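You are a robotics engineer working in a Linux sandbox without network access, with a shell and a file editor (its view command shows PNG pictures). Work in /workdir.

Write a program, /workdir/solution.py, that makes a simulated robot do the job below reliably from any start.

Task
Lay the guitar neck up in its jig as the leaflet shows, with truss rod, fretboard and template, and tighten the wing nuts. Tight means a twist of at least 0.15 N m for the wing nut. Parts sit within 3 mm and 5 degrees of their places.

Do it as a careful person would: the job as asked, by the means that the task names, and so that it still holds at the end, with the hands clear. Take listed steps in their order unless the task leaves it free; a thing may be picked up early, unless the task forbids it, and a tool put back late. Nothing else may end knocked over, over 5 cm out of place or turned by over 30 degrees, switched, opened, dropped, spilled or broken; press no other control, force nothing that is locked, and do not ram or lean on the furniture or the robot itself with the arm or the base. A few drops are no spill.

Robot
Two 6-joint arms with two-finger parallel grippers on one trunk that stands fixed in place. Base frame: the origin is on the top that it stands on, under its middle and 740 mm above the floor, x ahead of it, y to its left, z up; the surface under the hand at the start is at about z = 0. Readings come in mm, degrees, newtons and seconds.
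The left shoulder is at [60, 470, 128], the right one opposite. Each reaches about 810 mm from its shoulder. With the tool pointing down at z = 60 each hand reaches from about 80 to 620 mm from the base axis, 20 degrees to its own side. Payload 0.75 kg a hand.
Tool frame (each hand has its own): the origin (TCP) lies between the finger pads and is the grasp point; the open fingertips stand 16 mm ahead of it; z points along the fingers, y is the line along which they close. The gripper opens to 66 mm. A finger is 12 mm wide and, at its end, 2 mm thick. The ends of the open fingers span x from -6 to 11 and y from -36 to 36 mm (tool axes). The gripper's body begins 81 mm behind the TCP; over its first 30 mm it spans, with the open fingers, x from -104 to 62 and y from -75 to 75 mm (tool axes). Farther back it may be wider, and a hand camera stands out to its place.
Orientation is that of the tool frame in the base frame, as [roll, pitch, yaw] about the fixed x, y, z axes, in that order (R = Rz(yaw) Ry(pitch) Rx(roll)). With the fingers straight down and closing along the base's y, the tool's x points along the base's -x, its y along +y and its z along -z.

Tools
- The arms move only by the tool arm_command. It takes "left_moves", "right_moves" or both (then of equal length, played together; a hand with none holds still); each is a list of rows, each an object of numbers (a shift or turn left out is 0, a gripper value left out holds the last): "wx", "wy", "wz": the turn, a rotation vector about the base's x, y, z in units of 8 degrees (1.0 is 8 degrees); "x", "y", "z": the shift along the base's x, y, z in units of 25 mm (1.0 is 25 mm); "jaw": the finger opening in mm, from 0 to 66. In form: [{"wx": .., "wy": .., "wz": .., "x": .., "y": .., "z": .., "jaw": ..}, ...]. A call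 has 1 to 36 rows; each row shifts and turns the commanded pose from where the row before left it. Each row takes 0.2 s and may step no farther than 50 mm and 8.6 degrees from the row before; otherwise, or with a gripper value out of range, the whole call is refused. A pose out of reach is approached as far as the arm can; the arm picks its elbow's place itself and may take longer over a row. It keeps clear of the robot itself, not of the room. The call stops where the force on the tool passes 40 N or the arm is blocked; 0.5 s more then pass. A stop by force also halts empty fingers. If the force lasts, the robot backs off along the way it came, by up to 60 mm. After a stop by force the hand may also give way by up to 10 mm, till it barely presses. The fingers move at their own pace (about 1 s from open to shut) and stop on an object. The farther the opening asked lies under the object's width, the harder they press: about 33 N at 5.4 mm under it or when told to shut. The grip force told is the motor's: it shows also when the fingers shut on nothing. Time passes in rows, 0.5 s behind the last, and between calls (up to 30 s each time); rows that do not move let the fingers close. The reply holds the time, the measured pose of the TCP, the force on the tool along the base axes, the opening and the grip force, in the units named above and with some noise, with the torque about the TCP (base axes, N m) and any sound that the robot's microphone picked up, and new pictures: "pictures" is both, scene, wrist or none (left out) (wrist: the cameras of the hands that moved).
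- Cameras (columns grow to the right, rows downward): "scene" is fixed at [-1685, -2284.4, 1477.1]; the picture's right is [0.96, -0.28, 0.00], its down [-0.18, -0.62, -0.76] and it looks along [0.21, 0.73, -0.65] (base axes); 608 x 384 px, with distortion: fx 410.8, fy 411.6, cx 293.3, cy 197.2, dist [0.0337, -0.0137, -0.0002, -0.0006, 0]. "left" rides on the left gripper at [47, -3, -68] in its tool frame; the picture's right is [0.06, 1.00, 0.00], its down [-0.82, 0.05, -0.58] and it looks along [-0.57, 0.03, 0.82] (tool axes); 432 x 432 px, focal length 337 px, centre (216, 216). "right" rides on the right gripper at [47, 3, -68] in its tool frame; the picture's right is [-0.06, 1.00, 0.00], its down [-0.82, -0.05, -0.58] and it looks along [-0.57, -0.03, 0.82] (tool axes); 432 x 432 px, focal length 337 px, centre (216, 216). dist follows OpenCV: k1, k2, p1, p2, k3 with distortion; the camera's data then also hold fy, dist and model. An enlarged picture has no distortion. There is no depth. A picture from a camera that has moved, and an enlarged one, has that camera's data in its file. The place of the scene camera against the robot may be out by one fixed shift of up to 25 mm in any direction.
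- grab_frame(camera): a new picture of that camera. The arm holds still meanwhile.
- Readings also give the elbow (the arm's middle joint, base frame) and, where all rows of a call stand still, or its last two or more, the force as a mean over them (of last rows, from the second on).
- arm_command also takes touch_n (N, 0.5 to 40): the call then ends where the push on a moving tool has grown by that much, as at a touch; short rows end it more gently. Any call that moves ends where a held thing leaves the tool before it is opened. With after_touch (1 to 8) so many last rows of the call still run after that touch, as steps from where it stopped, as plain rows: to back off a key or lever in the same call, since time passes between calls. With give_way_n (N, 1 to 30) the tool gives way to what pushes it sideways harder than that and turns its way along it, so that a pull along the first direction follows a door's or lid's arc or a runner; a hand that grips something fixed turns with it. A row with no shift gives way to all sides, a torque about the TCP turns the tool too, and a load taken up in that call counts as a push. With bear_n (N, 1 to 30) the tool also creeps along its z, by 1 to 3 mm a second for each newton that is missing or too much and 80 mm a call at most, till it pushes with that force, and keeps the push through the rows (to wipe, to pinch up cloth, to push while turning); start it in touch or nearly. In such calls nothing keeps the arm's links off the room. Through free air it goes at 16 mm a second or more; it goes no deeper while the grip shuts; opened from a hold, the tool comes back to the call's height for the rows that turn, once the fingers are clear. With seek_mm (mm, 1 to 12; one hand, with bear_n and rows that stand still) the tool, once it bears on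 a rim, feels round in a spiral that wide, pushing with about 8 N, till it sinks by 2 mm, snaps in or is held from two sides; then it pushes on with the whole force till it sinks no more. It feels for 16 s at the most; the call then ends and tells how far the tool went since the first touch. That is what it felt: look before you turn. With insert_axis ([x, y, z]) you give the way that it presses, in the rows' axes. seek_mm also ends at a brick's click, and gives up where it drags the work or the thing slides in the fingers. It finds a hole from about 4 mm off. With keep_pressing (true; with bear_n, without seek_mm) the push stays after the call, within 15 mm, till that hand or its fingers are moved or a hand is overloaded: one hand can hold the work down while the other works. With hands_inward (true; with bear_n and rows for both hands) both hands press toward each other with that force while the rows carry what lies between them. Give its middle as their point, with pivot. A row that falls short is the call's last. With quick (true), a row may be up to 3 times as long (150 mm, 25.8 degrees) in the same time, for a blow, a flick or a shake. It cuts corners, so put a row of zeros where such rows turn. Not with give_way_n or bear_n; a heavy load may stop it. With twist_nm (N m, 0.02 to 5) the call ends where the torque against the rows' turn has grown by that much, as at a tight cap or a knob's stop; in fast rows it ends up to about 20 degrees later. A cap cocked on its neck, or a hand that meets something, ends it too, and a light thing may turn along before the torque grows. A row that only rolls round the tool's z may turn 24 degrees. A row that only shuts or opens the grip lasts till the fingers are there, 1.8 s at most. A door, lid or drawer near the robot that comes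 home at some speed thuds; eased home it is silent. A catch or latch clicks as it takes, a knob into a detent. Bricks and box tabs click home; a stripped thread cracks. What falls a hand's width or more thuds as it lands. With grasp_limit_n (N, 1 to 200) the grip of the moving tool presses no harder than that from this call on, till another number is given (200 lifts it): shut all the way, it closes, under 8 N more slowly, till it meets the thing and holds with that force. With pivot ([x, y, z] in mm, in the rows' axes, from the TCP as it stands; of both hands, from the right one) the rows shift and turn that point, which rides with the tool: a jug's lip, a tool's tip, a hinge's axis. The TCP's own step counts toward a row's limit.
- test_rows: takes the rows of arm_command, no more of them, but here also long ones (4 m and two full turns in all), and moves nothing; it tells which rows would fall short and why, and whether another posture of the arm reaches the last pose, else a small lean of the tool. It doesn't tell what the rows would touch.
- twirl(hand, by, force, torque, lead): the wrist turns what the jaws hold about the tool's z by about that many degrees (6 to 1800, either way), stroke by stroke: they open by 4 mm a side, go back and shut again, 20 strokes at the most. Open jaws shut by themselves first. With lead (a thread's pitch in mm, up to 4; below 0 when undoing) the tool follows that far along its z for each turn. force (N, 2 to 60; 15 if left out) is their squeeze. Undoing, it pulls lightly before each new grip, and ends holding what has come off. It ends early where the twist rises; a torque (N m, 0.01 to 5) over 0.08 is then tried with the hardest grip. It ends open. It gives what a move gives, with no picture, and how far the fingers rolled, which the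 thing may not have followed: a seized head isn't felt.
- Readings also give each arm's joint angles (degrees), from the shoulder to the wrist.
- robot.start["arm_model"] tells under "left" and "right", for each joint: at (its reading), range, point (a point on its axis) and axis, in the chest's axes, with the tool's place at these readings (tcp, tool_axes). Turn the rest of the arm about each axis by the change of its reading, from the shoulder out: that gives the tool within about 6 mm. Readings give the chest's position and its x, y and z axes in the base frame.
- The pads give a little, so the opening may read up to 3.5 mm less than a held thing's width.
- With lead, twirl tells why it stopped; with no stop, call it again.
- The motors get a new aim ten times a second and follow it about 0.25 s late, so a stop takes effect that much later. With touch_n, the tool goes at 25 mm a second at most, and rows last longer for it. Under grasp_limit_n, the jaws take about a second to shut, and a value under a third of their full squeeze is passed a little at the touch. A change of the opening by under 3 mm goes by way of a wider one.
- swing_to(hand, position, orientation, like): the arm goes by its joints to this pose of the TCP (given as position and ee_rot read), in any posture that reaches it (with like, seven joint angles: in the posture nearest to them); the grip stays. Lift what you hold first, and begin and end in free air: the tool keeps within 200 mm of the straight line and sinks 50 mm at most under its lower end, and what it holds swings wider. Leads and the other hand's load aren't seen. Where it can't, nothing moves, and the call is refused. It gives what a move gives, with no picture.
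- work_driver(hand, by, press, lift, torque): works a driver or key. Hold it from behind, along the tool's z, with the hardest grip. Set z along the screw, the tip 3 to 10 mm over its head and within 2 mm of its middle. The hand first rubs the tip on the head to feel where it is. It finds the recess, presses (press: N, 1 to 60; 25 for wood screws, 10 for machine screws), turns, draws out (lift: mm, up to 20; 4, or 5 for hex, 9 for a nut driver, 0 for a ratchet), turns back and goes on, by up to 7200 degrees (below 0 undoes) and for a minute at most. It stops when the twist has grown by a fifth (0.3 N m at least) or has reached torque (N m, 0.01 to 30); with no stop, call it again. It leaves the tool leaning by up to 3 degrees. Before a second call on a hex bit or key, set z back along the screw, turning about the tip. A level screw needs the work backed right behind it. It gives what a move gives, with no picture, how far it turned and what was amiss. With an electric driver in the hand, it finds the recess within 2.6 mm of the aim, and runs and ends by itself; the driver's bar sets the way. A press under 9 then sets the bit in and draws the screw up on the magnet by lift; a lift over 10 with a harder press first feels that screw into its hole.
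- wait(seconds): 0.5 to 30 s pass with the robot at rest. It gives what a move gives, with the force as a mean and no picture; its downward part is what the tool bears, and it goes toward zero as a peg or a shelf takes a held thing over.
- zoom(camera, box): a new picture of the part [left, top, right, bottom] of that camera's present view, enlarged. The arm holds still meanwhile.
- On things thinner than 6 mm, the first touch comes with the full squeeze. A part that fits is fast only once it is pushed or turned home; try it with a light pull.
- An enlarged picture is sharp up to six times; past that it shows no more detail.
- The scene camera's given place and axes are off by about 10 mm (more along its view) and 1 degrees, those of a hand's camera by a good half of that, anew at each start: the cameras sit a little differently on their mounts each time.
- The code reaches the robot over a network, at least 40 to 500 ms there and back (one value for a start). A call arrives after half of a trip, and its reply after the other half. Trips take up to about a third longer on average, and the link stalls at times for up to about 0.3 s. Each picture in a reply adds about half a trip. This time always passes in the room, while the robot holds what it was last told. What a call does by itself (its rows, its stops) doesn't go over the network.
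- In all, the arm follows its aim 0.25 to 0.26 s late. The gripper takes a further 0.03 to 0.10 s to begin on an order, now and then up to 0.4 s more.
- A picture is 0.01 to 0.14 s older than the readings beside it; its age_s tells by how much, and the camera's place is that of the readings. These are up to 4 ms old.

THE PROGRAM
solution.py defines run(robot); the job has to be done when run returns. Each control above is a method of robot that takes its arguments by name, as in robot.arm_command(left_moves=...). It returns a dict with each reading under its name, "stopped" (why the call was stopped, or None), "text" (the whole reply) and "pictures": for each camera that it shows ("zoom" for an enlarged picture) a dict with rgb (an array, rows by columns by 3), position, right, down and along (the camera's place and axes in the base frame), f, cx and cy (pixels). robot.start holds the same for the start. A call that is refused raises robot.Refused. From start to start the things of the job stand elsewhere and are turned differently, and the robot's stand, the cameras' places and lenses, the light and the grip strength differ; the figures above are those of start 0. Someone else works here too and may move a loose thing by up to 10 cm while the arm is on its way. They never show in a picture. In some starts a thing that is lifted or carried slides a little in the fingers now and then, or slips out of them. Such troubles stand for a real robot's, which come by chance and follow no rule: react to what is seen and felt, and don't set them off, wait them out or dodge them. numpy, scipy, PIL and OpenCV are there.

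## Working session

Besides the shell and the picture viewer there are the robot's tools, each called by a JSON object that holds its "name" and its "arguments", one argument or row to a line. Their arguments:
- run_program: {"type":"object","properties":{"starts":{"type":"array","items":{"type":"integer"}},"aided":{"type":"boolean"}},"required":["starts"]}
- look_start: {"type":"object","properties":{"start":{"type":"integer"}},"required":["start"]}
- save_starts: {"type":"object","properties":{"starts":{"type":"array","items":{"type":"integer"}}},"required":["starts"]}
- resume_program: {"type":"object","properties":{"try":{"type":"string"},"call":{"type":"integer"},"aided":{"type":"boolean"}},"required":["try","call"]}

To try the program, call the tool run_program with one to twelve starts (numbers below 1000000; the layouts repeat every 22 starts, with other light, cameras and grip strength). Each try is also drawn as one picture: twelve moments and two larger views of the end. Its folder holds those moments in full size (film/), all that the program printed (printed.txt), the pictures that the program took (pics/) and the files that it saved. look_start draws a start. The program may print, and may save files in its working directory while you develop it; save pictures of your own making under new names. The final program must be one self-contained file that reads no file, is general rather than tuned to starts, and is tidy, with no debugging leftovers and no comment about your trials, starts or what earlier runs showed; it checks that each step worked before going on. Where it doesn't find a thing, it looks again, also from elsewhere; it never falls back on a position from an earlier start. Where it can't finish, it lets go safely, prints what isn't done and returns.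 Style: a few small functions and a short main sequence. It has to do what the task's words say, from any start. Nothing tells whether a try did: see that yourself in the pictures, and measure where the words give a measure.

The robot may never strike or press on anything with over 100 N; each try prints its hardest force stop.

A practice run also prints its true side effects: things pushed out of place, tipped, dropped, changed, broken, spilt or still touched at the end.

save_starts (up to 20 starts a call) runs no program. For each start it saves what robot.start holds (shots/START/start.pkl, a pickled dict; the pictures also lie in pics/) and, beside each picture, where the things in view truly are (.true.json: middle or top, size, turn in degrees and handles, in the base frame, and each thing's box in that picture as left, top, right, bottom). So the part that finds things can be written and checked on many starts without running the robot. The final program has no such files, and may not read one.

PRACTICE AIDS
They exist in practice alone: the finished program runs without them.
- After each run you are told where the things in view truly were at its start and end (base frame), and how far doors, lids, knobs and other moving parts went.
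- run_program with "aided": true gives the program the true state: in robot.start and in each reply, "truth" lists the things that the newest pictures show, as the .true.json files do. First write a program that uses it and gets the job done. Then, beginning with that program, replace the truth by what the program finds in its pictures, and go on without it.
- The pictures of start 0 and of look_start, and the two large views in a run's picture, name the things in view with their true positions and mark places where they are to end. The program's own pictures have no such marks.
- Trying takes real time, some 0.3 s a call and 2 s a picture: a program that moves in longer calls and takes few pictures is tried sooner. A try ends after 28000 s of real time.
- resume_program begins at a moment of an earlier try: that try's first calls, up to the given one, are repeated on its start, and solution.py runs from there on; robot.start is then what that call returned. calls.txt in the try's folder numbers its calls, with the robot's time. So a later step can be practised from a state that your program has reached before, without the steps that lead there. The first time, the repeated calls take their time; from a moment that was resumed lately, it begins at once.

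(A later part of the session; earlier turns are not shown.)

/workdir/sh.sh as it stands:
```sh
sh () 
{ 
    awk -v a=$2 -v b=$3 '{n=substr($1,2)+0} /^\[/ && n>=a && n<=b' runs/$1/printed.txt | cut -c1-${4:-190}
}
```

```bash
cd /workdir; cat src/f_find.py src/g_take.py
```

```text
# ---------------------------------------------------------------- finding the parts

BARS, NUTS, PINS = ([f'{kind} {k}' for k in range(count)] for kind, count in (('bar', 2), ('nut', 4), ('pin', 2)))
LOOSE = [['neck'], ['board'], ['rod'], ['template'], ['block'], BARS, NUTS]
LEAST_SCORE = dict(jig=.2, neck=.5, rod=.6, board=.5, template=.28, bar=.55, block=.6, nut=.73)
LIES_AT = dict(rod=REST_TOP, board=REST_TOP, template=REST_TOP)
RADIUS = dict(neck=330, rod=214, board=210, template=65, bar=46, block=45, pin=0, nut=0)
# A large part that has fallen may lie at these heights, and askew by about these angles.
STACK = (0, 14, 28, 42, 56)
ASKEW = dict(neck=(8, 2, 4), rod=(.5, 5, 4), board=(14, 3, 4), template=(5, 5, 4), bar=(12, 3, 4), block=(.1, .1, 4))
BENCH = (50, -600, 690, 680)
# x, y, z, yaw and pitch of the left hand for pictures that cover its half of the bench
SURVEY = [(290, 145, 250, -29, 18), (428, 276, 224, -6, 19), (479, 584, 343, -90, 16), (269, 477, 305, 108, 29),
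          (169, 174, 366, 89, 32)]
SECOND_SURVEY = [(370, 145, 312, -154, 21), (395, 585, 279, -20, 21), (471, 320, 373, 142, 33),
                 (236, 445, 294, 98, 28), (112, 148, 323, -4, 12)]


def survey(arms, views):
    """Pictures of the whole bench."""
    pictures = []
    for arm in arms:
        side, shots = SIDE[arm.hand], []
        if arm.bench is not None:
            clear_the_way(arms, arm)
        for x, y, z, yaw, pitch in views:
            arm.travel(pose([x, y * side, z], rot('yz', [pitch, yaw * side])) @ DOWN)
            shots.append(arm.shoot())
        arm.park()
        if arm.bench is None:
            arm.bench = bench_colour([shot['rgb'] for shot in shots])
        pictures += [arm.develop(shot) for shot in shots]
    return pictures


def covers(world, part, point, margin):
    """Whether a point lies over a part's outline."""
    corners = SHAPES[kind_of(part)].edges[:, :2]
    inside = apply(inv(world[part]), point)[:2]
    return (inside > corners.min(0) - margin).all() and (inside < corners.max(0) + margin).all()


def is_taken(world, others, T):
    on_robot = norm(T[:2, 3]) < 55 or norm(abs(T[:2, 3]) - [60, 470]) < 95
    return on_robot or any(covers(world, other, T[:3, 3], 6) for other in others)


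def locate(world, pictures, parts):
    """Searches the pictures for like parts that lie on the bench, and enters them. Gives those still missing.
    Their edges must bear a find out, except for nuts, which are too small for that from afar."""
    kind, missing = kind_of(parts[0]), list(parts)
    views = [(picture, world.camera_of(picture)) for picture in pictures]
    for score, T in search(views, SHAPES[kind], np.eye(4), LIES_AT.get(kind, 0), BENCH):
        if missing and score > LEAST_SCORE[kind] and not is_taken(world, world.parts(), T):
            before, (shift, turn) = world.snapshot(), dict(jig=(20, 3), nut=(6, 15)).get(kind, (6, 4))
            world.put(missing[0], T, spread([shift, shift, .1], [.03, .03, turn]))
            if kind == 'nut' or max(world.see_again(pictures, missing[0])) > SURE:
                missing.pop(0)
            else:
                world.restore(before)
    return missing


def find_all(world, arms):
    wanted = [['jig'], *LOOSE]
    for views in (SURVEY, SECOND_SURVEY):
        pictures = survey(arms, views)
        for picture in pictures[::3]:
            world.match(picture, picture.hand, picture.fingers, [])
        wanted = [missing for parts in wanted if (missing := locate(world, pictures, parts))]
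        if not wanted:
            break
    else:
        raise Trouble(f'not found: {", ".join(sum(wanted, []))}')
    for pin, y in zip(PINS, (22, -22)):
        world.put(pin, flat(0, y, BLOCK_THICK / 2), spread(.3, .5), 'block')


def clear_the_way(arms, arm):
    for other in arms:
        if other is not arm:
            other.park()


def call_arm(arms, point):
    """The arm that is nearer to a point; the other one makes way."""
    arm = min(arms, key=lambda arm: norm(arm.shoulder - point))
    clear_the_way(arms, arm)
    return arm


def go_look(arms, point, distance, slant=4):
    """Brings the nearer hand's camera to a point. Gives that arm, or None."""
    arm = call_arm(arms, point)
    view = arm.viewpoint(point, distance, slant)
    return arm if view is not None and arm.travel(view) else None


def look_round(world, arms, points):
    """Pictures of three points, each at another slant."""
    pictures = []
    for point, slant in zip(points, (4, 28, 16)):
        if arm := go_look(arms, point * [1, 1, 0], 360, slant):
            pictures.append(arm.look())
            world.see(pictures[-1])
    return pictures


def guesses(world, pictures, part, last, area):
    """The likeliest poses of a part that may have fallen anywhere; those near its last pose come first."""
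    kind, views = kind_of(part), [(picture, world.camera_of(picture)) for picture in pictures]
    ways, floors = rests(part)[:1 + (kind == 'pin')], STACK if RADIUS[kind] else [world.top]
    found = [find for way, floor in product(ways, floors) for find in search(views, SHAPES[kind], way, floor, area)]
    if kind == 'block':
        found = [(score, T @ flat(0, 0, 0, 180 * (T[:3, 0] @ last[:3, 0] < 0))) for score, T in found]
    found.sort(key=lambda find: min(norm((find[1] - last)[:2, 3]), 250) / 500 - find[0] - min(find[1][2, 3], 10) / 60)
    like = [other for other in world.parts() if kind_of(other) == kind or (other, kind) == ('rod', 'pin')]
    return [T for score, T in found if score > .3 and not is_taken(world, like, T)][:10]


def fit_best(world, pictures, part, poses, ways):
    """Enters a large part where its edges fit best, from these poses and ways of lying. Tells whether they fit."""
    before, fits = world.snapshot(), []
    for T, way in product(poses, ways):
        world.put(part, T @ way, np.zeros(6))
        world.loosen(part, spread(7, ASKEW[kind_of(part)]), T[:3, :3])
        shares = world.see_again(pictures, part)
        if max(shares) > SURE:
            fits.append((np.mean(shares), world.snapshot()))
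        world.restore(before)
    if fits:
        world.restore(max(fits, key=lambda fit: fit[0])[1])
    return bool(fits)


def rod_colour(world, picture, base, colour, xs):
    """At which points of a grid across the rod a picture shows that colour; four of them make a mm."""
    grid = np.dstack(np.meshgrid(xs, np.arange(-20, 20, .25), [7]))
    return picture.likeness(picture.project(apply(inv(world.camera_of(picture)) @ base, grid)), COLOUR[colour]) > .2


def examine_rod(world, arms, pictures):
    """Tells at which end the rod has its brass nut and, by its width from straight above, if it lies on its side."""
    base, rest = footing('rod', world['rod']), rest_of('rod', world['rod'])
    base = max((base, base @ flat(24, 0, 0, 180)), key=lambda T: sum(
        rod_colour(world, picture, T, 'brass', range(-212, -190, 3)).sum() for picture in pictures))
    views = [(arm, arm.overhead(flat(*base[:3, 3], yaw_of(base) + spin) @ DOWN)) for arm in arms for spin in (0, 180)]
    arm, view = min(views, key=lambda way: way[0].strain(way[1]) + norm((way[1] - base)[:2, 3]))
    clear_the_way(arms, arm)
    if arm.reaches(view) and arm.travel(view):
        pictures = [*pictures, arm.look()]
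        world.see(pictures[-1], [part for part in world.parts() if part not in ('rod', *NUTS)])
        width = np.percentile(rod_colour(world, pictures[-1], base, 'blue', range(-100, 101, 10)).sum(0) / 4, 70)
        rest = rests('rod')[int(width > 8.6)]
    fit_best(world, pictures, 'rod', [base], [rest])


def visit(world, arms, part, poses):
    """Goes to see a small part at each of these poses, till it shows. Tells whether it did."""
    for T in poses:
        world.put(part, T, spread([4, 4, .5], [.03, .03, 8]))
        if arm := go_look(arms, T[:3, 3], 200, 22):
            picture = arm.look(apply(T, [0, 0, 10]), 60)
            if world.see_nut(picture, part, spread(0, 0), .4) if part in NUTS else (world.see(picture)[part] or 0) > .5:
                return True
    world.forget(part)
    return False


def find_again(world, arms, part):
    """Looks for a part that is not where it was thought to be: round that place first, then all over the bench."""
    last, radius = world[part], RADIUS[kind_of(part)]
    spot, homes = last[:2, 3], world.homes.get(part, [])
    standing = [home for home in homes if norm(home[:2, 3] - spot) < 10][-1:] + [last] * (world.parent[part] == 'neck')
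    if part in PINS and visit(world, arms, part, standing):
        return
    world.forget(part)
    for views in (None, SECOND_SURVEY, SURVEY):
        ends = apply(last, [(radius * share, 0, 0) for share in (0, -.7, .7)])
        pictures = survey(arms, views) if views else look_round(world, arms, ends)
        poses = guesses(world, pictures, part, last, BENCH if views else np.r_[spot - 170, spot + 170])
        if fit_best(world, pictures, part, poses, rests(part)) if radius else visit(world, arms, part, poses):
            return part == 'rod' and examine_rod(world, arms, pictures)
    raise Trouble(f'{part} is lost')
# ---------------------------------------------------------------- taking a part

LEAFLET = 210       # the hands keep from going farther than this past the jig, where the leaflet leans
# Where the fingertips go on a part, how far they may slide or be skewed, and the part's width and top there.
Hold = namedtuple('Hold', 'x y height yaw slide skew width opening top')
HOLDS = dict(
    neck=[Hold(26, 0, 3, 0, 0, 0, 51.3, 66, NECK_THICK)], rod=[Hold(0, 0, 4.5, 0, 0, 0, 5.8, 24, 9)],
    board=[Hold(0, 0, .8, 0, 0, 0, 49.5, 66, BOARD_THICK)], template=[Hold(0, 1.5, .8, 4, 0, 0, 54, 66, BOARD_THICK)],
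    bar=[Hold(0, 0, 4, 90, 16, 0, 24, 42, BAR_THICK)], pin=[Hold(0, 0, 17, 0, 0, 0, 6, 24, PIN_LENGTH)],
    nut=[Hold(0, 0, 0, 0, 0, 20, 14.2, 28, 18), Hold(0, 0, 10, 90, 0, 5, 34, 44, 18),
         Hold(13, 0, 10, 0, 0, 0, 3.5, 15, 18), Hold(-13, 0, 10, 0, 0, 0, 3.5, 15, 18)])
FALLEN_HOLDS = dict(nut=Hold(0, -2.5, 0, 90, 0, 0, 33, 46, 16), pin=Hold(0, -2.5, 0, 90, 0, 0, 6, 24, 6),
                    rod=Hold(0, 0, 1.5, 0, 20, 0, 9, 20, 12), bar=Hold(0, 0, 13, 90, 16, 0, 16, 32, 24))
Plan = namedtuple('Plan', 'arm hold grip leaning target')


def has_fallen(world, part):
    return tilt_of(rest_of(part, world[part])) > 0


def grips(world, part, upright):
    """Ways to hold a part: cost, the hold, the tool's pose against the part, and that pose leaning to reach farther.
    A rod that lies on its side on its rests may be held by its edges, so that it can be rolled upright."""
    kind, rest = kind_of(part), rest_of(part, world[part])
    holds, spins, tilts, leans, rolls = HOLDS[kind], (0, 180), range(-30, 31, 10), [0], [0]
    if has_fallen(world, part):
        holds, tilts = [] if upright else [FALLEN_HOLDS[kind]], tilts if RADIUS[kind] else range(-45, 46, 5)
        if kind == 'rod' and abs(footing(part, world[part])[2, 3] - REST_TOP) < 6:
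            rolls = (0, -35, 35)
    elif upright:
        holds, tilts = holds[:1], [0]
    elif kind == 'pin':
        spins = range(0, 360, 30)
    elif kind == 'nut':
        tilts = range(-40, 41, 10)
    if kind == 'bar' or holds is HOLDS['nut']:
        leans = (0, -6, 6, -12, 12)
    for rank, hold in enumerate(holds):
        slides, skews = np.unique(np.linspace(-hold.slide, hold.slide, 5)), {-hold.skew, 0, hold.skew}
        steep = (-20, 20, -28, 28) * (hold in HOLDS['nut'][2:])
        for slide, skew, spin, tilt, lean, roll in product(slides, skews, spins, tilts, (*leans, *steep), rolls):
            place = flat(hold.x, hold.y, hold.height + abs(tilt) / 18, hold.yaw) @ flat(slide, 0, 0, spin + skew)
            place = place @ pose([0, 0, 3], rot('x', roll))
            tool, leaning = (place @ pose([0, 0, 0], rot('xy', [angle, tilt])) @ DOWN @ flat(-1, 0, 3 - FINGER_TIP)
                             for angle in (0, lean))
            cost = 8 * min(rank, 2) + abs(slide) / 10 + abs(skew) / 5 + abs(tilt) / 5 + abs(lean) / 1.5
            yield cost, hold, inv(rest) @ tool, inv(rest) @ raised(leaning, abs(lean) / 5 * (hold.height < 10))


def crowding(way, tool, others, picking=True):
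    """How near the open gripper comes to the edges of other parts; infinite if it cannot get there. When it picks,
    none of them may lie between the fingers either."""
    points = apply(inv(tool), others[others[:, 2] > apply(tool, [0, 0, FINGER_TIP])[2] + 1])
    gripper = finger_shape(way.hold.opening)
    gripper.solid(BODY[:, :2], -111, -81)
    if picking:
        gripper.solid(rectangle(2, 0, 9, way.hold.opening), 0, FINGER_TIP)
    gap = min((points @ planes[:, :3].T + planes[:, 3]).max(1).min(initial=5) for planes in gripper.solids)
    arm, opening = way.arm, way.hold.opening
    return 3 * (5 - gap) if gap > 1.5 and arm.reaches(tool, opening) and arm.clears_base(tool, opening) else np.inf


def picks(world, arms, part, upright):
    """The ways to pick a part up, with their costs, cheapest first. Ways that have failed cost more."""
    ways, source, leaflet = [], world[part], world['jig'][0, 3] + LEAFLET
    for arm, (cost, hold, grip, leaning) in product(arms, grips(world, part, upright)):
        tool = source @ leaning
        cost += max(arm.strain(raised(tool, height), hold.opening) for height in (0, 45))
        cost += max(0, (apply(tool, BODY) @ [1, 0, -.36]).max() - leaflet) / 15
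        cost += 10 * sum((abs(twist_to(tool, miss)) < spread(10, 8)).all() for miss in world.misses)
        ways.append((cost, Plan(arm, hold, grip, leaning, None)))
    return sorted(ways, key=lambda option: option[0])


def plan(world, arms, part, targets, upright=False):
    """The easiest way for one arm to bring a part to one of the targets, or None."""
    best, least, others = None, np.inf, world.edges(part)
    for cost, way in picks(world, arms, part, upright):
        if cost >= least:
            break
        cost += crowding(way, world[part] @ way.leaning, others)
        for target in targets if cost < least else []:
            tool = target @ way.grip
            total = cost + way.arm.strain(raised(tool, 12 if upright else 30), wound=upright)
            total += 70 * (1 - target[2, 2] ** 2)
            if total < least and (total := total + crowding(way, tool, others, False)) < least:
                best, least = way._replace(target=target), total
    for arm in arms:
        if arm.opening < 60:
            arm.set_jaw(66)
    return best


def container(world, part):
    return 'block' if world.parent[part] == 'block' else part


def is_there(world, arm, part, shift, turn):
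    """Looks whether a part lies about where it should, and learns just where."""
    part = container(world, part)
    return arm.inspect(part, spread([shift, shift, .1], [.05, .05, turn]), zoom=70 * (RADIUS[kind_of(part)] == 0))


def make_sure(world, way, part, shift, turn):
    """Looks for a part that is about to be picked. If it does not show, the next try had better come another way."""
    if not is_there(world, way.arm, part, shift, turn):
        world.misses.append(world[part] @ way.leaning)
        raise Mishap('is not where it was')


def let_go(world, arm):
    """Opens the fingers and draws the hand up and away, a finger that lies under the part first back."""
    if arm.load:
        world.attach(arm.load, None)
    arm.set_jaw(max(arm.hold.opening, min(round(arm.opening), 66)))
    if abs(arm.tool[2, 1]) > .3:
        arm.shift(arm.tool @ flat(0, 0, -25), step=12)
    arm.lift(45)
    arm.shift(arm.overhead(arm.tool), jaw=66)


def close_in(world, way, part):
    """Brings the open fingers down round a part. Where they go right down to the bench, its touch tells their height,
    and a look whether the part lies between them."""
    arm, hold = way.arm, way.hold
    for _ in range(3):
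        tool, floor = world[part] @ way.leaning, footing(part, world[part])[2, 3]
        if not arm.settle(raised(tool, hold.top - hold.height + 5), .8, min(RADIUS[kind_of(part)], 60)):
            return False
        if hold.height:
            arm.lower(arm.tool[2, 3] - tool[2, 3] - .4)
            return True
        touches = arm.bear_down(arm.tool[2, 3] - tool[2, 3])
        gap = apply(arm.tool, gripper_corners(arm.opening))[:, 2].min() - floor
        if touches and gap < 6 and floor < 3:
            world.assume(arm.hand, None, raised(arm.tool, -gap - floor), spread([99, 99, .3], 99))
        if arm.give > 2.5 or arm.push > 15:
            arm.lower(1.5 * (arm.push < 15) - arm.give)
        if is_there(world, arm, part, 1, 1) and gap < 6 and abs((inv(arm.tool) @ world[part] @ way.leaning)[0, 3]) < 2:
            return True
        arm.lift(hold.top + 5)
    return False


def off_the_bases(world, arms, part):
    """The shift that takes a part out from under the arms' shoulders."""
    outline = apply(world[part], SHAPES[kind_of(part)].edges[:, :3])[:, :2]
    nearest = min((point - arm.shoulder[:2] for arm in arms for point in outline), key=norm)
    return flat(*nearest * max(0, 128 / norm(nearest) - 1), 0)


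def take(world, arms, way, part):
    """Grips a part and lifts it a little."""
    arm, kind = way.arm, kind_of(part)
    if way.hold.opening < 66:
        arm.set_jaw(way.hold.opening)
    arm.shift(raised(world[part] @ way.leaning, 40), jaw=way.hold.opening)
    make_sure(world, way, part, 1.5, 1)
    world.misses.append(world[part] @ way.leaning)
    if way.hold in HOLDS['pin'] and world[part][2, 3] < 3:
        on_bench = way._replace(hold=way.hold._replace(height=0), leaning=raised(way.leaning, -way.hold.height))
        if close_in(world, on_bench, part):
            arm.lift(PIN_LENGTH + 10)
    expect(close_in(world, way, part), 'is hard to get at')
    aside, home = off_the_bases(world, arms, part), world[part]
    world.attach(part, arm.hand)
    with suppress(Slipped):
        arm.set_jaw(0)
    if not arm.holds:
        world.attach(part, 'block' if part in PINS and part not in world.homes else None)
        raise Mishap('cannot be gripped')
    world.misses.pop()
    world.homes.setdefault(part, []).append(aside @ home)
    shift, turn = dict(template=(1, 8), nut=(.4, 8)).get(kind, (.4, .4))
    world.loosen(part, spread([2 if kind == 'template' else .5, 4, .5], [8, 1.5, 4]))
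    world.assume(part, arm.hand, inv(way.grip), spread([99, shift, 99], [.8, 99, turn]))
    if aside[:2, 3].any():
        arm.shift(raised(aside @ arm.tool, 12), step=12)
    arm.lift(45)


def fetch(world, arms, part, targets, upright=False):
    """Picks a part up so that it can be brought to one of the targets. Gives the plan, or None if there is none."""
    for _ in range(4):
        way, planned = plan(world, arms, part, targets, upright), world[part]
        if way is None:
            return None
        clear_the_way(arms, way.arm)
        way.arm.hold, tool = way.hold, planned @ way.leaning
        way.arm.travel(way.arm.overhead(tool @ flat(0, 0, (CLEAR - tool[2, 3]) / tool[2, 2])))
        make_sure(world, way, part, 3, 2)
        has_room = crowding(way, world[part] @ way.leaning, world.edges(part)) < np.inf
        if has_room and (abs(twist_to(world[part], planned)) < spread(12, 12)).all():
            break
    take(world, arms, way, part)
    return way
```

```bash
cd /workdir; cat src/h_place.py; . ./sh.sh; sh 029_start24 660 690
```

```text
# ---------------------------------------------------------------- putting a part in its place

# depth: from the first touch down to the place; fall: how far above it the fingers have to let go;
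# near: by how much it may stop short of that; blind: whether the held part hides what it has to fit on
Seat = namedtuple('Seat', 'base pose depth spins fall near blind', defaults=([0], 0, 2, False))
# The neck's direction, and where its middle has to be then to pass the mast and the left arm's base.
TURNING = np.array([(-90, 240, 20), (-55, 220, 30), (-30, 190, 110), (0, 185, 190), (25, 195, 260), (37, 245, 305),
                    (45, 270, 295), (55, 290, 220), (90, 285, 140)])


def turning_path(arm, start, end):
    """Aims that carry the neck round, end for end."""
    aims, last, side = [arm.joints_for(start)], arm.joints_for(end), SIDE[arm.hand]
    way = np.sign(yaw_of(arm.chain.forward((aims[0] + last) / 2)[0] @ inv(start)))
    for direction in np.linspace(-90, 90, 25) * way:
        T = flat(0, 0, 0, direction - 90 * way) @ end
        x, y = (np.interp(direction * side, TURNING[:, 0], column) for column in TURNING.T[1:])
        T[:2, 3] = x, y * side
        aims.append(arm.joints_for(T, aims[-1]))
    return aims + [last]


def holding(world, part, T):
    """The tool's pose that puts the held part at T."""
    return T @ inv(world.value[part])


def recheck(arm, part, shift, turn, zoom=0):
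    """Looks how a part sits in the fingers."""
    return arm.inspect(part, spread([shift, shift / 4, shift], [turn / 3, turn, turn / 3]), zoom)


def bring(world, arm, part, T):
    """Carries the held part to a pose. A long part goes slowly and is kept level."""
    if RADIUS[kind_of(part)] < 100:
        return arm.travel(holding(world, part, T))
    recheck(arm, part, 1.5, 2)
    now = world[part]
    level = pose(now[:3, 3], rot('z', yaw_of(now) - yaw_of(T)) @ T[:3, :3])
    start, over = (arm.overhead(holding(world, part, X)) for X in (level, T))
    path = arm.straight(arm.tool, start, arm.aim)
    path += turning_path(arm, start, over) if now[:3, 0] @ T[:3, 0] < 0 else [arm.joints_for(over)]
    if not arm.glide(path, step=25, turn=5):
        return False
    recheck(arm, part, 1.5, 2)
    return arm.shift(holding(world, part, T), step=25, turn=5)


def watch_end(world, arms, arm, part):
    """Brings the free hand's camera over the near end of a long part, or beside the tip of a pin.
    Gives that arm, if it gets there, and the part's point that it sees."""
    helper, radius = next(other for other in arms if other is not arm), RADIUS[kind_of(part)]
    end = min(([max(radius - 20, 0) * way, 0, 0] for way in (1, -1)),
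              key=lambda end: norm(apply(world[part], end) - helper.shoulder))
    if radius > 100 or part in PINS:
        view = helper.viewpoint(apply(world[part], end), *(300, 4) if radius else (410, 58), avoid=arm.tool[:3, 3])
        if view is not None and helper.travel(view):
            world.see(helper.look(), [other for other in world.parts() if other != part and other not in NUTS])
            return helper, end
    return None, end


def insert(world, arm, part, seat, feel):
    """Lowers the held part into its seat bit by bit; with feel, it feels round where it stops short.
    Tells whether it is in."""
    def height():
        return (world[part] - world[seat.base] @ seat.pose)[2, 3] - seat.fall

    aimed = height()
    while height() > 1.5:
        goal = max(min(height(), seat.depth - seat.fall + 1) - 6, -3)
        if not arm.lower(aimed - goal, step=3):
            return False
        aimed, reached = goal, height()
        if reached > goal + 4.5:
            if reached < seat.near or not feel:
                return reached < seat.near
            arm.seek()
            aimed = height()
            if aimed > reached - 1.5 or aimed < 3:
                return aimed < max(seat.near, 3)
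    return True


def line_up(world, arms, arm, part, seat):
    """Brings the held part just over its seat."""
    radius = RADIUS[kind_of(part)]
    if seat.base == 'neck':
        world.loosen('neck', spread([.5, .5, .1], [.03, .02, .1]))
    recheck(arm, part, 1.5, 2)
    helper, end = watch_end(world, arms, arm, part)

    def come_over(gap, doubt, tolerance):
        if helper and radius:
            helper.inspect(part, spread([2.5, .2, doubt], [.1, .3, .1]), 80, end)
        elif helper:
            helper.inspect(part, spread([.3, .1, .3], [.1, 1, .1]), 60)
        T = raised(world[seat.base] @ seat.pose, seat.depth + gap)
        return arm.settle(holding(world, part, T), tolerance, radius, tries=5)

    come_over(7, 1.5, 2)
    recheck(arm, part, .3, .2)
    if part in BARS + NUTS:
        recheck(arm, part, .2, .2, zoom=32 + radius)
    return come_over(3, .5, .45)


def is_seated(world, arm, part, seat):
    """Looks from the side whether a part lies in its seat."""
    kind, seen = kind_of(part), False
    corners, radius = SHAPES[kind].edges[:, :3], RADIUS[kind]
    world.put(part, seat.pose, spread([1, .6, 3], [1, .8, .2] if radius else 5), seat.base)
    for slant, distance in ((40, 170), (22, 200), (52, 230)):
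        view = arm.viewpoint(world[part][:3, 3], distance + radius / 2, slant)
        if view is not None and arm.travel(view):
            seen |= arm.inspect(part, spread([.5, .3, 1], [.2, .2, .1]), zoom=60 * (radius == 0))
        if seen and abs(apply(world.value[part], corners) - apply(seat.pose, corners)).max() < 5:
            world.assume(part, seat.base, seat.pose, spread([1, 1, .2], [.2, .05, 1]))
            return True
    return False


def middle_spots(world, part):
    """Places for a part on the bench between the arms, as far as can be from the other things. A part that has
    fallen over may be let go nearly upright, or else be laid down again the way it lies."""
    others, radius = world.edges(part)[:, :2], RADIUS[kind_of(part)]

    def room(spot):
        return norm(np.maximum(abs(others - spot) - [0, radius * (radius > 100)], 0), axis=1).min()

    x, y = max(product(range(170, 250, 15), range(-80, 81, 20)),
               key=lambda spot: min(room(spot), 95) - norm(np.subtract(spot, (225, 0))) / 6)
    spots = [flat(x, y, 0, yaw) for yaw in ((90, 270) if radius > 100 else range(0, 360, 30))]
    if not has_fallen(world, part):
        return spots
    beds = spots
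    if part == 'rod':
        home = world.homes.get(part, [footing(part, world[part])])[0]
        beds = [home @ flat(0, 0, 0, 180 * (home[:3, 0] @ world[part][:3, 0] < 0))]
    return (spots + [spot @ way for spot in spots for way in LEANING[kind_of(part)]]
            + [bed @ rest_of(part, world[part]) for bed in beds])


def put_down(world, arm, part, place):
    """Lays the held part on the bench or on its rest."""
    expect(bring(world, arm, part, raised(place, 40)), 'cannot be set down')
    recheck(arm, part, 1.5, 2)
    arm.settle(holding(world, part, raised(place, 11)), 3)
    arm.bear_down(world[part][2, 3] - place[2, 3])
    let_go(world, arm)
    rest = np.eye(4) if abs(place[2, 2]) > .72 else rest_of(part, place)
    lies, bed = world[part] @ inv(rest), place @ inv(rest)
    floor = bed[2, 3] * (tilt_of(bed) < 3)
    world.put(part, flat(*lies[:2, 3], floor, yaw_of(lies)) @ rest, spread([1, 1, .1 + floor / 8], [.03, .03, 1]))


def free_hand(world, arm):
    """Lays down what a hand still holds, a long part where it was taken from, and draws the hand clear."""
    if part := arm.load:
        with suppress(Slipped):
            arm.set_jaw(0)
        arm.hold = arm.hold._replace(width=max(arm.opening, 3))
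        places = [home for home in world.homes[part] if RADIUS[kind_of(part)] > 100 and tilt_of(home) < 3]
        places += middle_spots(world, part)
        with suppress(Mishap):
            if arm.holds and arm.lift(45):
                put_down(world, arm, part, max(places, key=lambda place: arm.reaches(holding(world, part, place))))
    if arm.load or arm.opening < 60 or not arm.is_up:
        let_go(world, arm)


def persist(step, world, arms, part, seat):
    """Runs a step with a part till it works. After each mishap it frees the hands and finds the part again."""
    for tries_left in reversed(range(7)):
        try:
            return step(world, arms, part, seat)
        except Mishap as mishap:
            if not tries_left:
                raise Trouble(f'{part} {mishap}') from None
            for arm in arms:
                free_hand(world, arm)
            find_again(world, arms, container(world, part))


def preview(world, arms, seat):
    """Looks at a seat with an empty hand, since the neck may have shifted between its stops."""
    if arm := go_look(arms, (world[seat.base] @ seat.pose)[:3, 3], 230):
        world.loosen('board', spread([.5, .3, 0], 0))
        arm.inspect(seat.base, spread([1, .7, .1], [.03, .02, .15]))


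def pick_for(world, arms, part, seat):
    """Picks a part up for its seat, by way of the bench's middle if it has fallen over or no arm reaches both.
    Gives the plan, and the seat as the part is turned."""
    for _ in range(4):
        if seat.blind:
            preview(world, arms, seat)
        seats = [seat._replace(pose=seat.pose @ flat(0, 0, 0, spin)) for spin in seat.spins]
        targets = [world[seat.base] @ turned.pose for turned in seats]
        if not has_fallen(world, part) and (way := fetch(world, arms, part, targets, part in NUTS)):
            return way, next(turned for turned, target in zip(seats, targets) if target is way.target)
        way = fetch(world, arms, part, middle_spots(world, part))
        expect(way, 'is out of reach')
        put_down(world, way.arm, part, way.target)
        expect(is_there(world, way.arm, part, 2, 3), 'does not stay where it is put')
    raise Mishap('is out of reach')


def lower_into(world, arms, way, part, seat):
    """Carries the held part to its seat and tries a few times to get it in. If it slips out just over the seat,
    it may have fallen in."""
    arm = way.arm
    try:
        expect(bring(world, arm, part, raised(world[seat.base] @ seat.pose, seat.depth + 25)), 'cannot be carried')
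        for attempt in range(4):
            expect(RADIUS[kind_of(part)] < 100 or tilt_of(way.grip @ world.value[part]) < 7, 'tips in the fingers')
            if line_up(world, arms, arm, part, seat) and insert(world, arm, part, seat, feel=attempt % 2):
                return
            arm.lift(25)
        raise Mishap('does not go in')
    except Slipped:
        if (abs(world[part] - world[seat.base] @ seat.pose)[:3, 3] > [8, 8, seat.depth + 40]).any():
            raise


def put_in(world, arms, part, seat):
    """Puts a part in its seat and lets go. Gives the arm that did it, and the seat as the part is turned."""
    way, seat = pick_for(world, arms, part, seat)
    lower_into(world, arms, way, part, seat)
    let_go(world, way.arm)
    return way.arm, seat


def fit_in(world, arms, part, seat):
    arm, seat = put_in(world, arms, part, seat)
    expect(is_seated(world, arm, part, seat), 'does not lie right')


def rub(world, arms, rod):
    """Presses the shut fingers on the rod and draws it a little toward the heel."""
    way = picks(world, arms, rod, False)[0][1]
    arm, tool = way.arm, raised(world[rod] @ way.grip, way.hold.top - way.hold.height)
    clear_the_way(arms, arm)
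    arm.set_jaw(0)
    if arm.travel(raised(tool, 20)) and arm.settle(raised(tool, 8), .8) and arm.bear_down(8):
        arm.glide([arm.nudged(-20, world[rod][:3, 0])], step=2)
    arm.lift(45)
    arm.set_jaw(66)


def rub_in(world, arms, rod, seat):
    """Sees whether the rod lies in its slot. Where an end has caught on the rim, it rubs the rod in."""
    for tries_left in reversed(range(4)):
        if is_seated(world, call_arm(arms, world[rod][:3, 3]), rod, seat):
            return True
        _, aside, above = (world.value[rod] - seat.pose)[:3, 3]
        if not tries_left or abs(aside) > 2 or above < 2:
            return False
        rub(world, arms, rod)


def fit_rod(world, arms, rod, seat):
    """Drops the rod into its slot, unless it has fallen in already."""
    if (abs(apply(inv(world[seat.base] @ seat.pose) @ world[rod], [(-200, 0, 4), (200, 0, 4)])[:, 1]) < 12).all():
        if rub_in(world, arms, rod, seat):
            return
        find_again(world, arms, rod)
    put_in(world, arms, rod, seat)
    expect(rub_in(world, arms, rod, seat), 'does not lie right')
[660 1132s] lift 20.0 tool [316.54 -32.31 102.12] give [-3.96  0.82 -5.24  0.47  0.42  0.5 ] F [-4.0, 7.9, -2.8] M [-0.06, -0.01, -0.1] w 54.2
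[663 1136s] settle left [-0.42 -0.36 -3.57  0.33  0.17 -0.1 ] lag [-0.24  0.32  0.35 -0.2  -0.13 -0.41]
[664 1141s] NOTE arm_command stopped in row 15 (left hand): the torque grew by the amount asked; the commanded pose is now the measured one stopped in row 15 (left hand): the torque grew by 
[664 1141s] TURN nut 3 0.3 True z -0.2 tool [316.45 -31.44  80.38] give [0. 0. 0. 0. 0. 0.] F [3.8, -5.3, 3.0] M [0.12, 0.06, 0.04] w 12.6 roll 4.4
[665 1143s] jaw 54 tool [316.35 -31.55  80.38] give [-0.1 -0.1  0.  -0.   0.   0.1] F [0.5, -0.3, 0.4] M [0.06, 0.07, -0.01] w 53.6
[666 1143s] look left jig:0.36 neck:0.63 board:0.93 bar 0:0.07 pin 1:1.00
[666 1143s] sweep 0.43 [ 0 -1] (0.0,0.0,0.0 yaw 24.00 tilt 0.00)
[666 1143s]    nut True jig (-5.2,-46.0,61.0 yaw 47.78 tilt 0.06)
[666 1143s]     TRUE nut 3 [322.0, -30.0, 71.0] yaw -41.0 tilt 0 z [62.0, 80.0] est (317.0,-32.4,61.1 yaw -42.60 tilt 0.08)
[666 1143s] ON STUD nut 3 True z -0.6 TRUE bar 0 [369.0, -30.0, 54.0] yaw 91.0 tilt 0 z [46.0, 62.0] est (362.0,-33.3,45.9 yaw -90.26 tilt 0.17)
[667 1145s] jaw 54 tool [316.29 -31.26  80.59] give [-0.1 -0.1  0.  -0.   0.   0.1] F [0.4, -1.2, 0.1] M [0.08, 0.08, 0.03] w 53.6
[668 1147s] lift 45.0 tool [317.29 -32.71 135.22] give [-2.89 -1.1   3.07 -0.3  -0.1  -0.12] F [-6.6, 13.2, -3.9] M [-0.11, -0.01, 0.01] w 53.6
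[669 1148s] CHECKPOINT TIGHT nut 3 cpu 56
[672 1151s] look left jig:0.16 board:0.68 bar 1:1.00
[672 1151s] sweep 0.52 [ 0 -2] (0.0,0.0,0.0 yaw 0.00 tilt 0.00)
[672 1151s]    nut True jig (-205.1,46.0,61.2 yaw 71.72 tilt 0.03)
[672 1151s]     TRUE nut 0 [414.0, 170.0, 71.0] yaw -19.0 tilt 0 z [62.0, 80.0] est (410.3,166.9,61.2 yaw -18.66 tilt 0.05)
[672 1151s] ON STUD nut 0 True z -0.4 TRUE bar 1 [369.0, 169.0, 54.0] yaw 90.0 tilt 0 z [46.0, 62.0] est (365.2,166.4,45.7 yaw 89.66 tilt 0.09)
[674 1155s] settle left [ 0.03  0.56 -1.96 -0.1   0.16 -0.11] lag [-0.11  0.23  0.1  -0.39  0.16 -0.12]
[675 1158s] NOTE arm_command stopped in row 9 (left hand): the torque grew by the amount asked; the commanded pose is now the measured one stopped in row 9 (left hand): the torque grew by th
[675 1158s] TURN nut 0 0.2 True z -0.8 tool [408.53 167.13  82.8 ] give [0. 0. 0. 0. 0. 0.] F [-0.1, 0.1, -0.3] M [-0.03, -0.07, -0.26] w 12.5 roll 137.9
[676 1160s] jaw 54 tool [408.43 167.13  82.71] give [-0.1  -0.   -0.1  -0.    0.01  0.7 ] F [1.8, -0.5, 0.3] M [0.08, 0.03, -0.02] w 53.9
[677 1160s] look left jig:0.30 neck:1.00 board:0.92 bar 1:1.00
[677 1160s] sweep 0.26 [1 1] (0.0,0.0,0.0 yaw 20.00 tilt 0.00)
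[677 1160s]    nut False jig (-205.1,46.0,60.8 yaw -87.93 tilt 0.03)
[677 1160s]     TRUE nut 0 [414.0, 170.0, 71.0] yaw -156.0 tilt 0 z [62.0, 80.0] est (410.3,166.9,60.8 yaw -178.32 tilt 0.05)
[677 1160s] ON STUD nut 0 False z -0.8 TRUE bar 1 [369.0, 169.0, 54.0] yaw 90.0 tilt 0 z [46.0, 62.0] est (365.2,166.4,45.6 yaw 89.66 tilt 0.08)
[678 1160s] look left jig:0.38 neck:1.00 board:1.00 bar 1:1.00
[678 1160s] sweep 0.26 [0 2] (0.0,0.0,0.0 yaw 20.00 tilt 0.00)
[678 1160s]    nut False jig (-205.1,46.0,60.7 yaw -87.93 tilt 0.03)
[678 1160s]     TRUE nut 0 [414.0, 170.0, 71.0] yaw -156.0 tilt 0 z [62.0, 80.0] est (410.3,166.9,60.7 yaw -178.31 tilt 0.05)
[678 1160s] ON STUD nut 0 False z -0.9 TRUE bar 1 [369.0, 169.0, 54.0] yaw 90.0 tilt 0 z [46.0, 62.0] est (365.2,166.4,45.6 yaw 89.65 tilt 0.08)
[679 1160s] look left jig:0.38 neck:1.00 board:1.00 bar 1:1.00
[679 1160s] sweep 0.27 [-29  10] (0.0,0.0,0.0 yaw 64.00 tilt 0.00)
[679 1160s]    nut False jig (-205.1,46.0,60.7 yaw -87.93 tilt 0.03)
[679 1160s]     TRUE nut 0 [414.0, 170.0, 71.0] yaw -156.0 tilt 0 z [62.0, 80.0] est (410.3,166.9,60.7 yaw -178.31 tilt 0.05)
[679 1160s] ON STUD nut 0 False z -0.9 TRUE bar 1 [369.0, 169.0, 54.0] yaw 90.0 tilt 0 z [46.0, 62.0] est (365.1,166.4,45.6 yaw 89.65 tilt 0.08)
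[680 1160s] look left jig:0.39 neck:1.00 board:1.00 bar 1:1.00
[680 1160s] sweep 0.26 [-2  0] (0.0,0.0,0.0 yaw 20.00 tilt 0.00)
[680 1160s]    nut False jig (-205.1,46.0,60.6 yaw -87.93 tilt 0.03)
[680 1160s]     TRUE nut 0 [414.0, 170.0, 71.0] yaw -156.0 tilt 0 z [62.0, 80.0] est (410.3,166.9,60.6 yaw -178.31 tilt 0.05)
[680 1160s] ON STUD nut 0 False z -1.0 TRUE bar 1 [369.0, 169.0, 54.0] yaw 90.0 tilt 0 z [46.0, 62.0] est (365.1,166.4,45.6 yaw 89.65 tilt 0.07)
[681 1160s] look left jig:0.39 neck:1.00 board:1.00 bar 1:1.00
[681 1160s] sweep 0.26 [-29  10] (0.0,0.0,0.0 yaw 64.00 tilt 0.00)
[681 1160s]    nut False jig (-205.1,46.0,60.6 yaw -87.93 tilt 0.03)
[681 1160s]     TRUE nut 0 [414.0, 170.0, 71.0] yaw -156.0 tilt 0 z [62.0, 80.0] est (410.3,166.9,60.6 yaw -178.31 tilt 0.05)
[681 1160s] ON STUD nut 0 False z -1.0 TRUE bar 1 [369.0, 169.0, 54.0] yaw 90.0 tilt 0 z [46.0, 62.0] est (365.1,166.4,45.6 yaw 89.65 tilt 0.06)
[682 1163s] jaw 54 tool [409.02 167.14  82.37] give [-0.2   0.1  -0.1  -0.    0.01  0.7 ] F [1.2, -1.1, 0.2] M [0.07, 0.03, 0.0] w 53.9
[683 1165s] lift 45.0 tool [411.66 165.9  133.16] give [-2.17 -0.73 -9.99  0.86  1.24  0.29] F [-0.6, -0.1, -4.8] M [-0.07, -0.05, -0.03] w 53.9
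```

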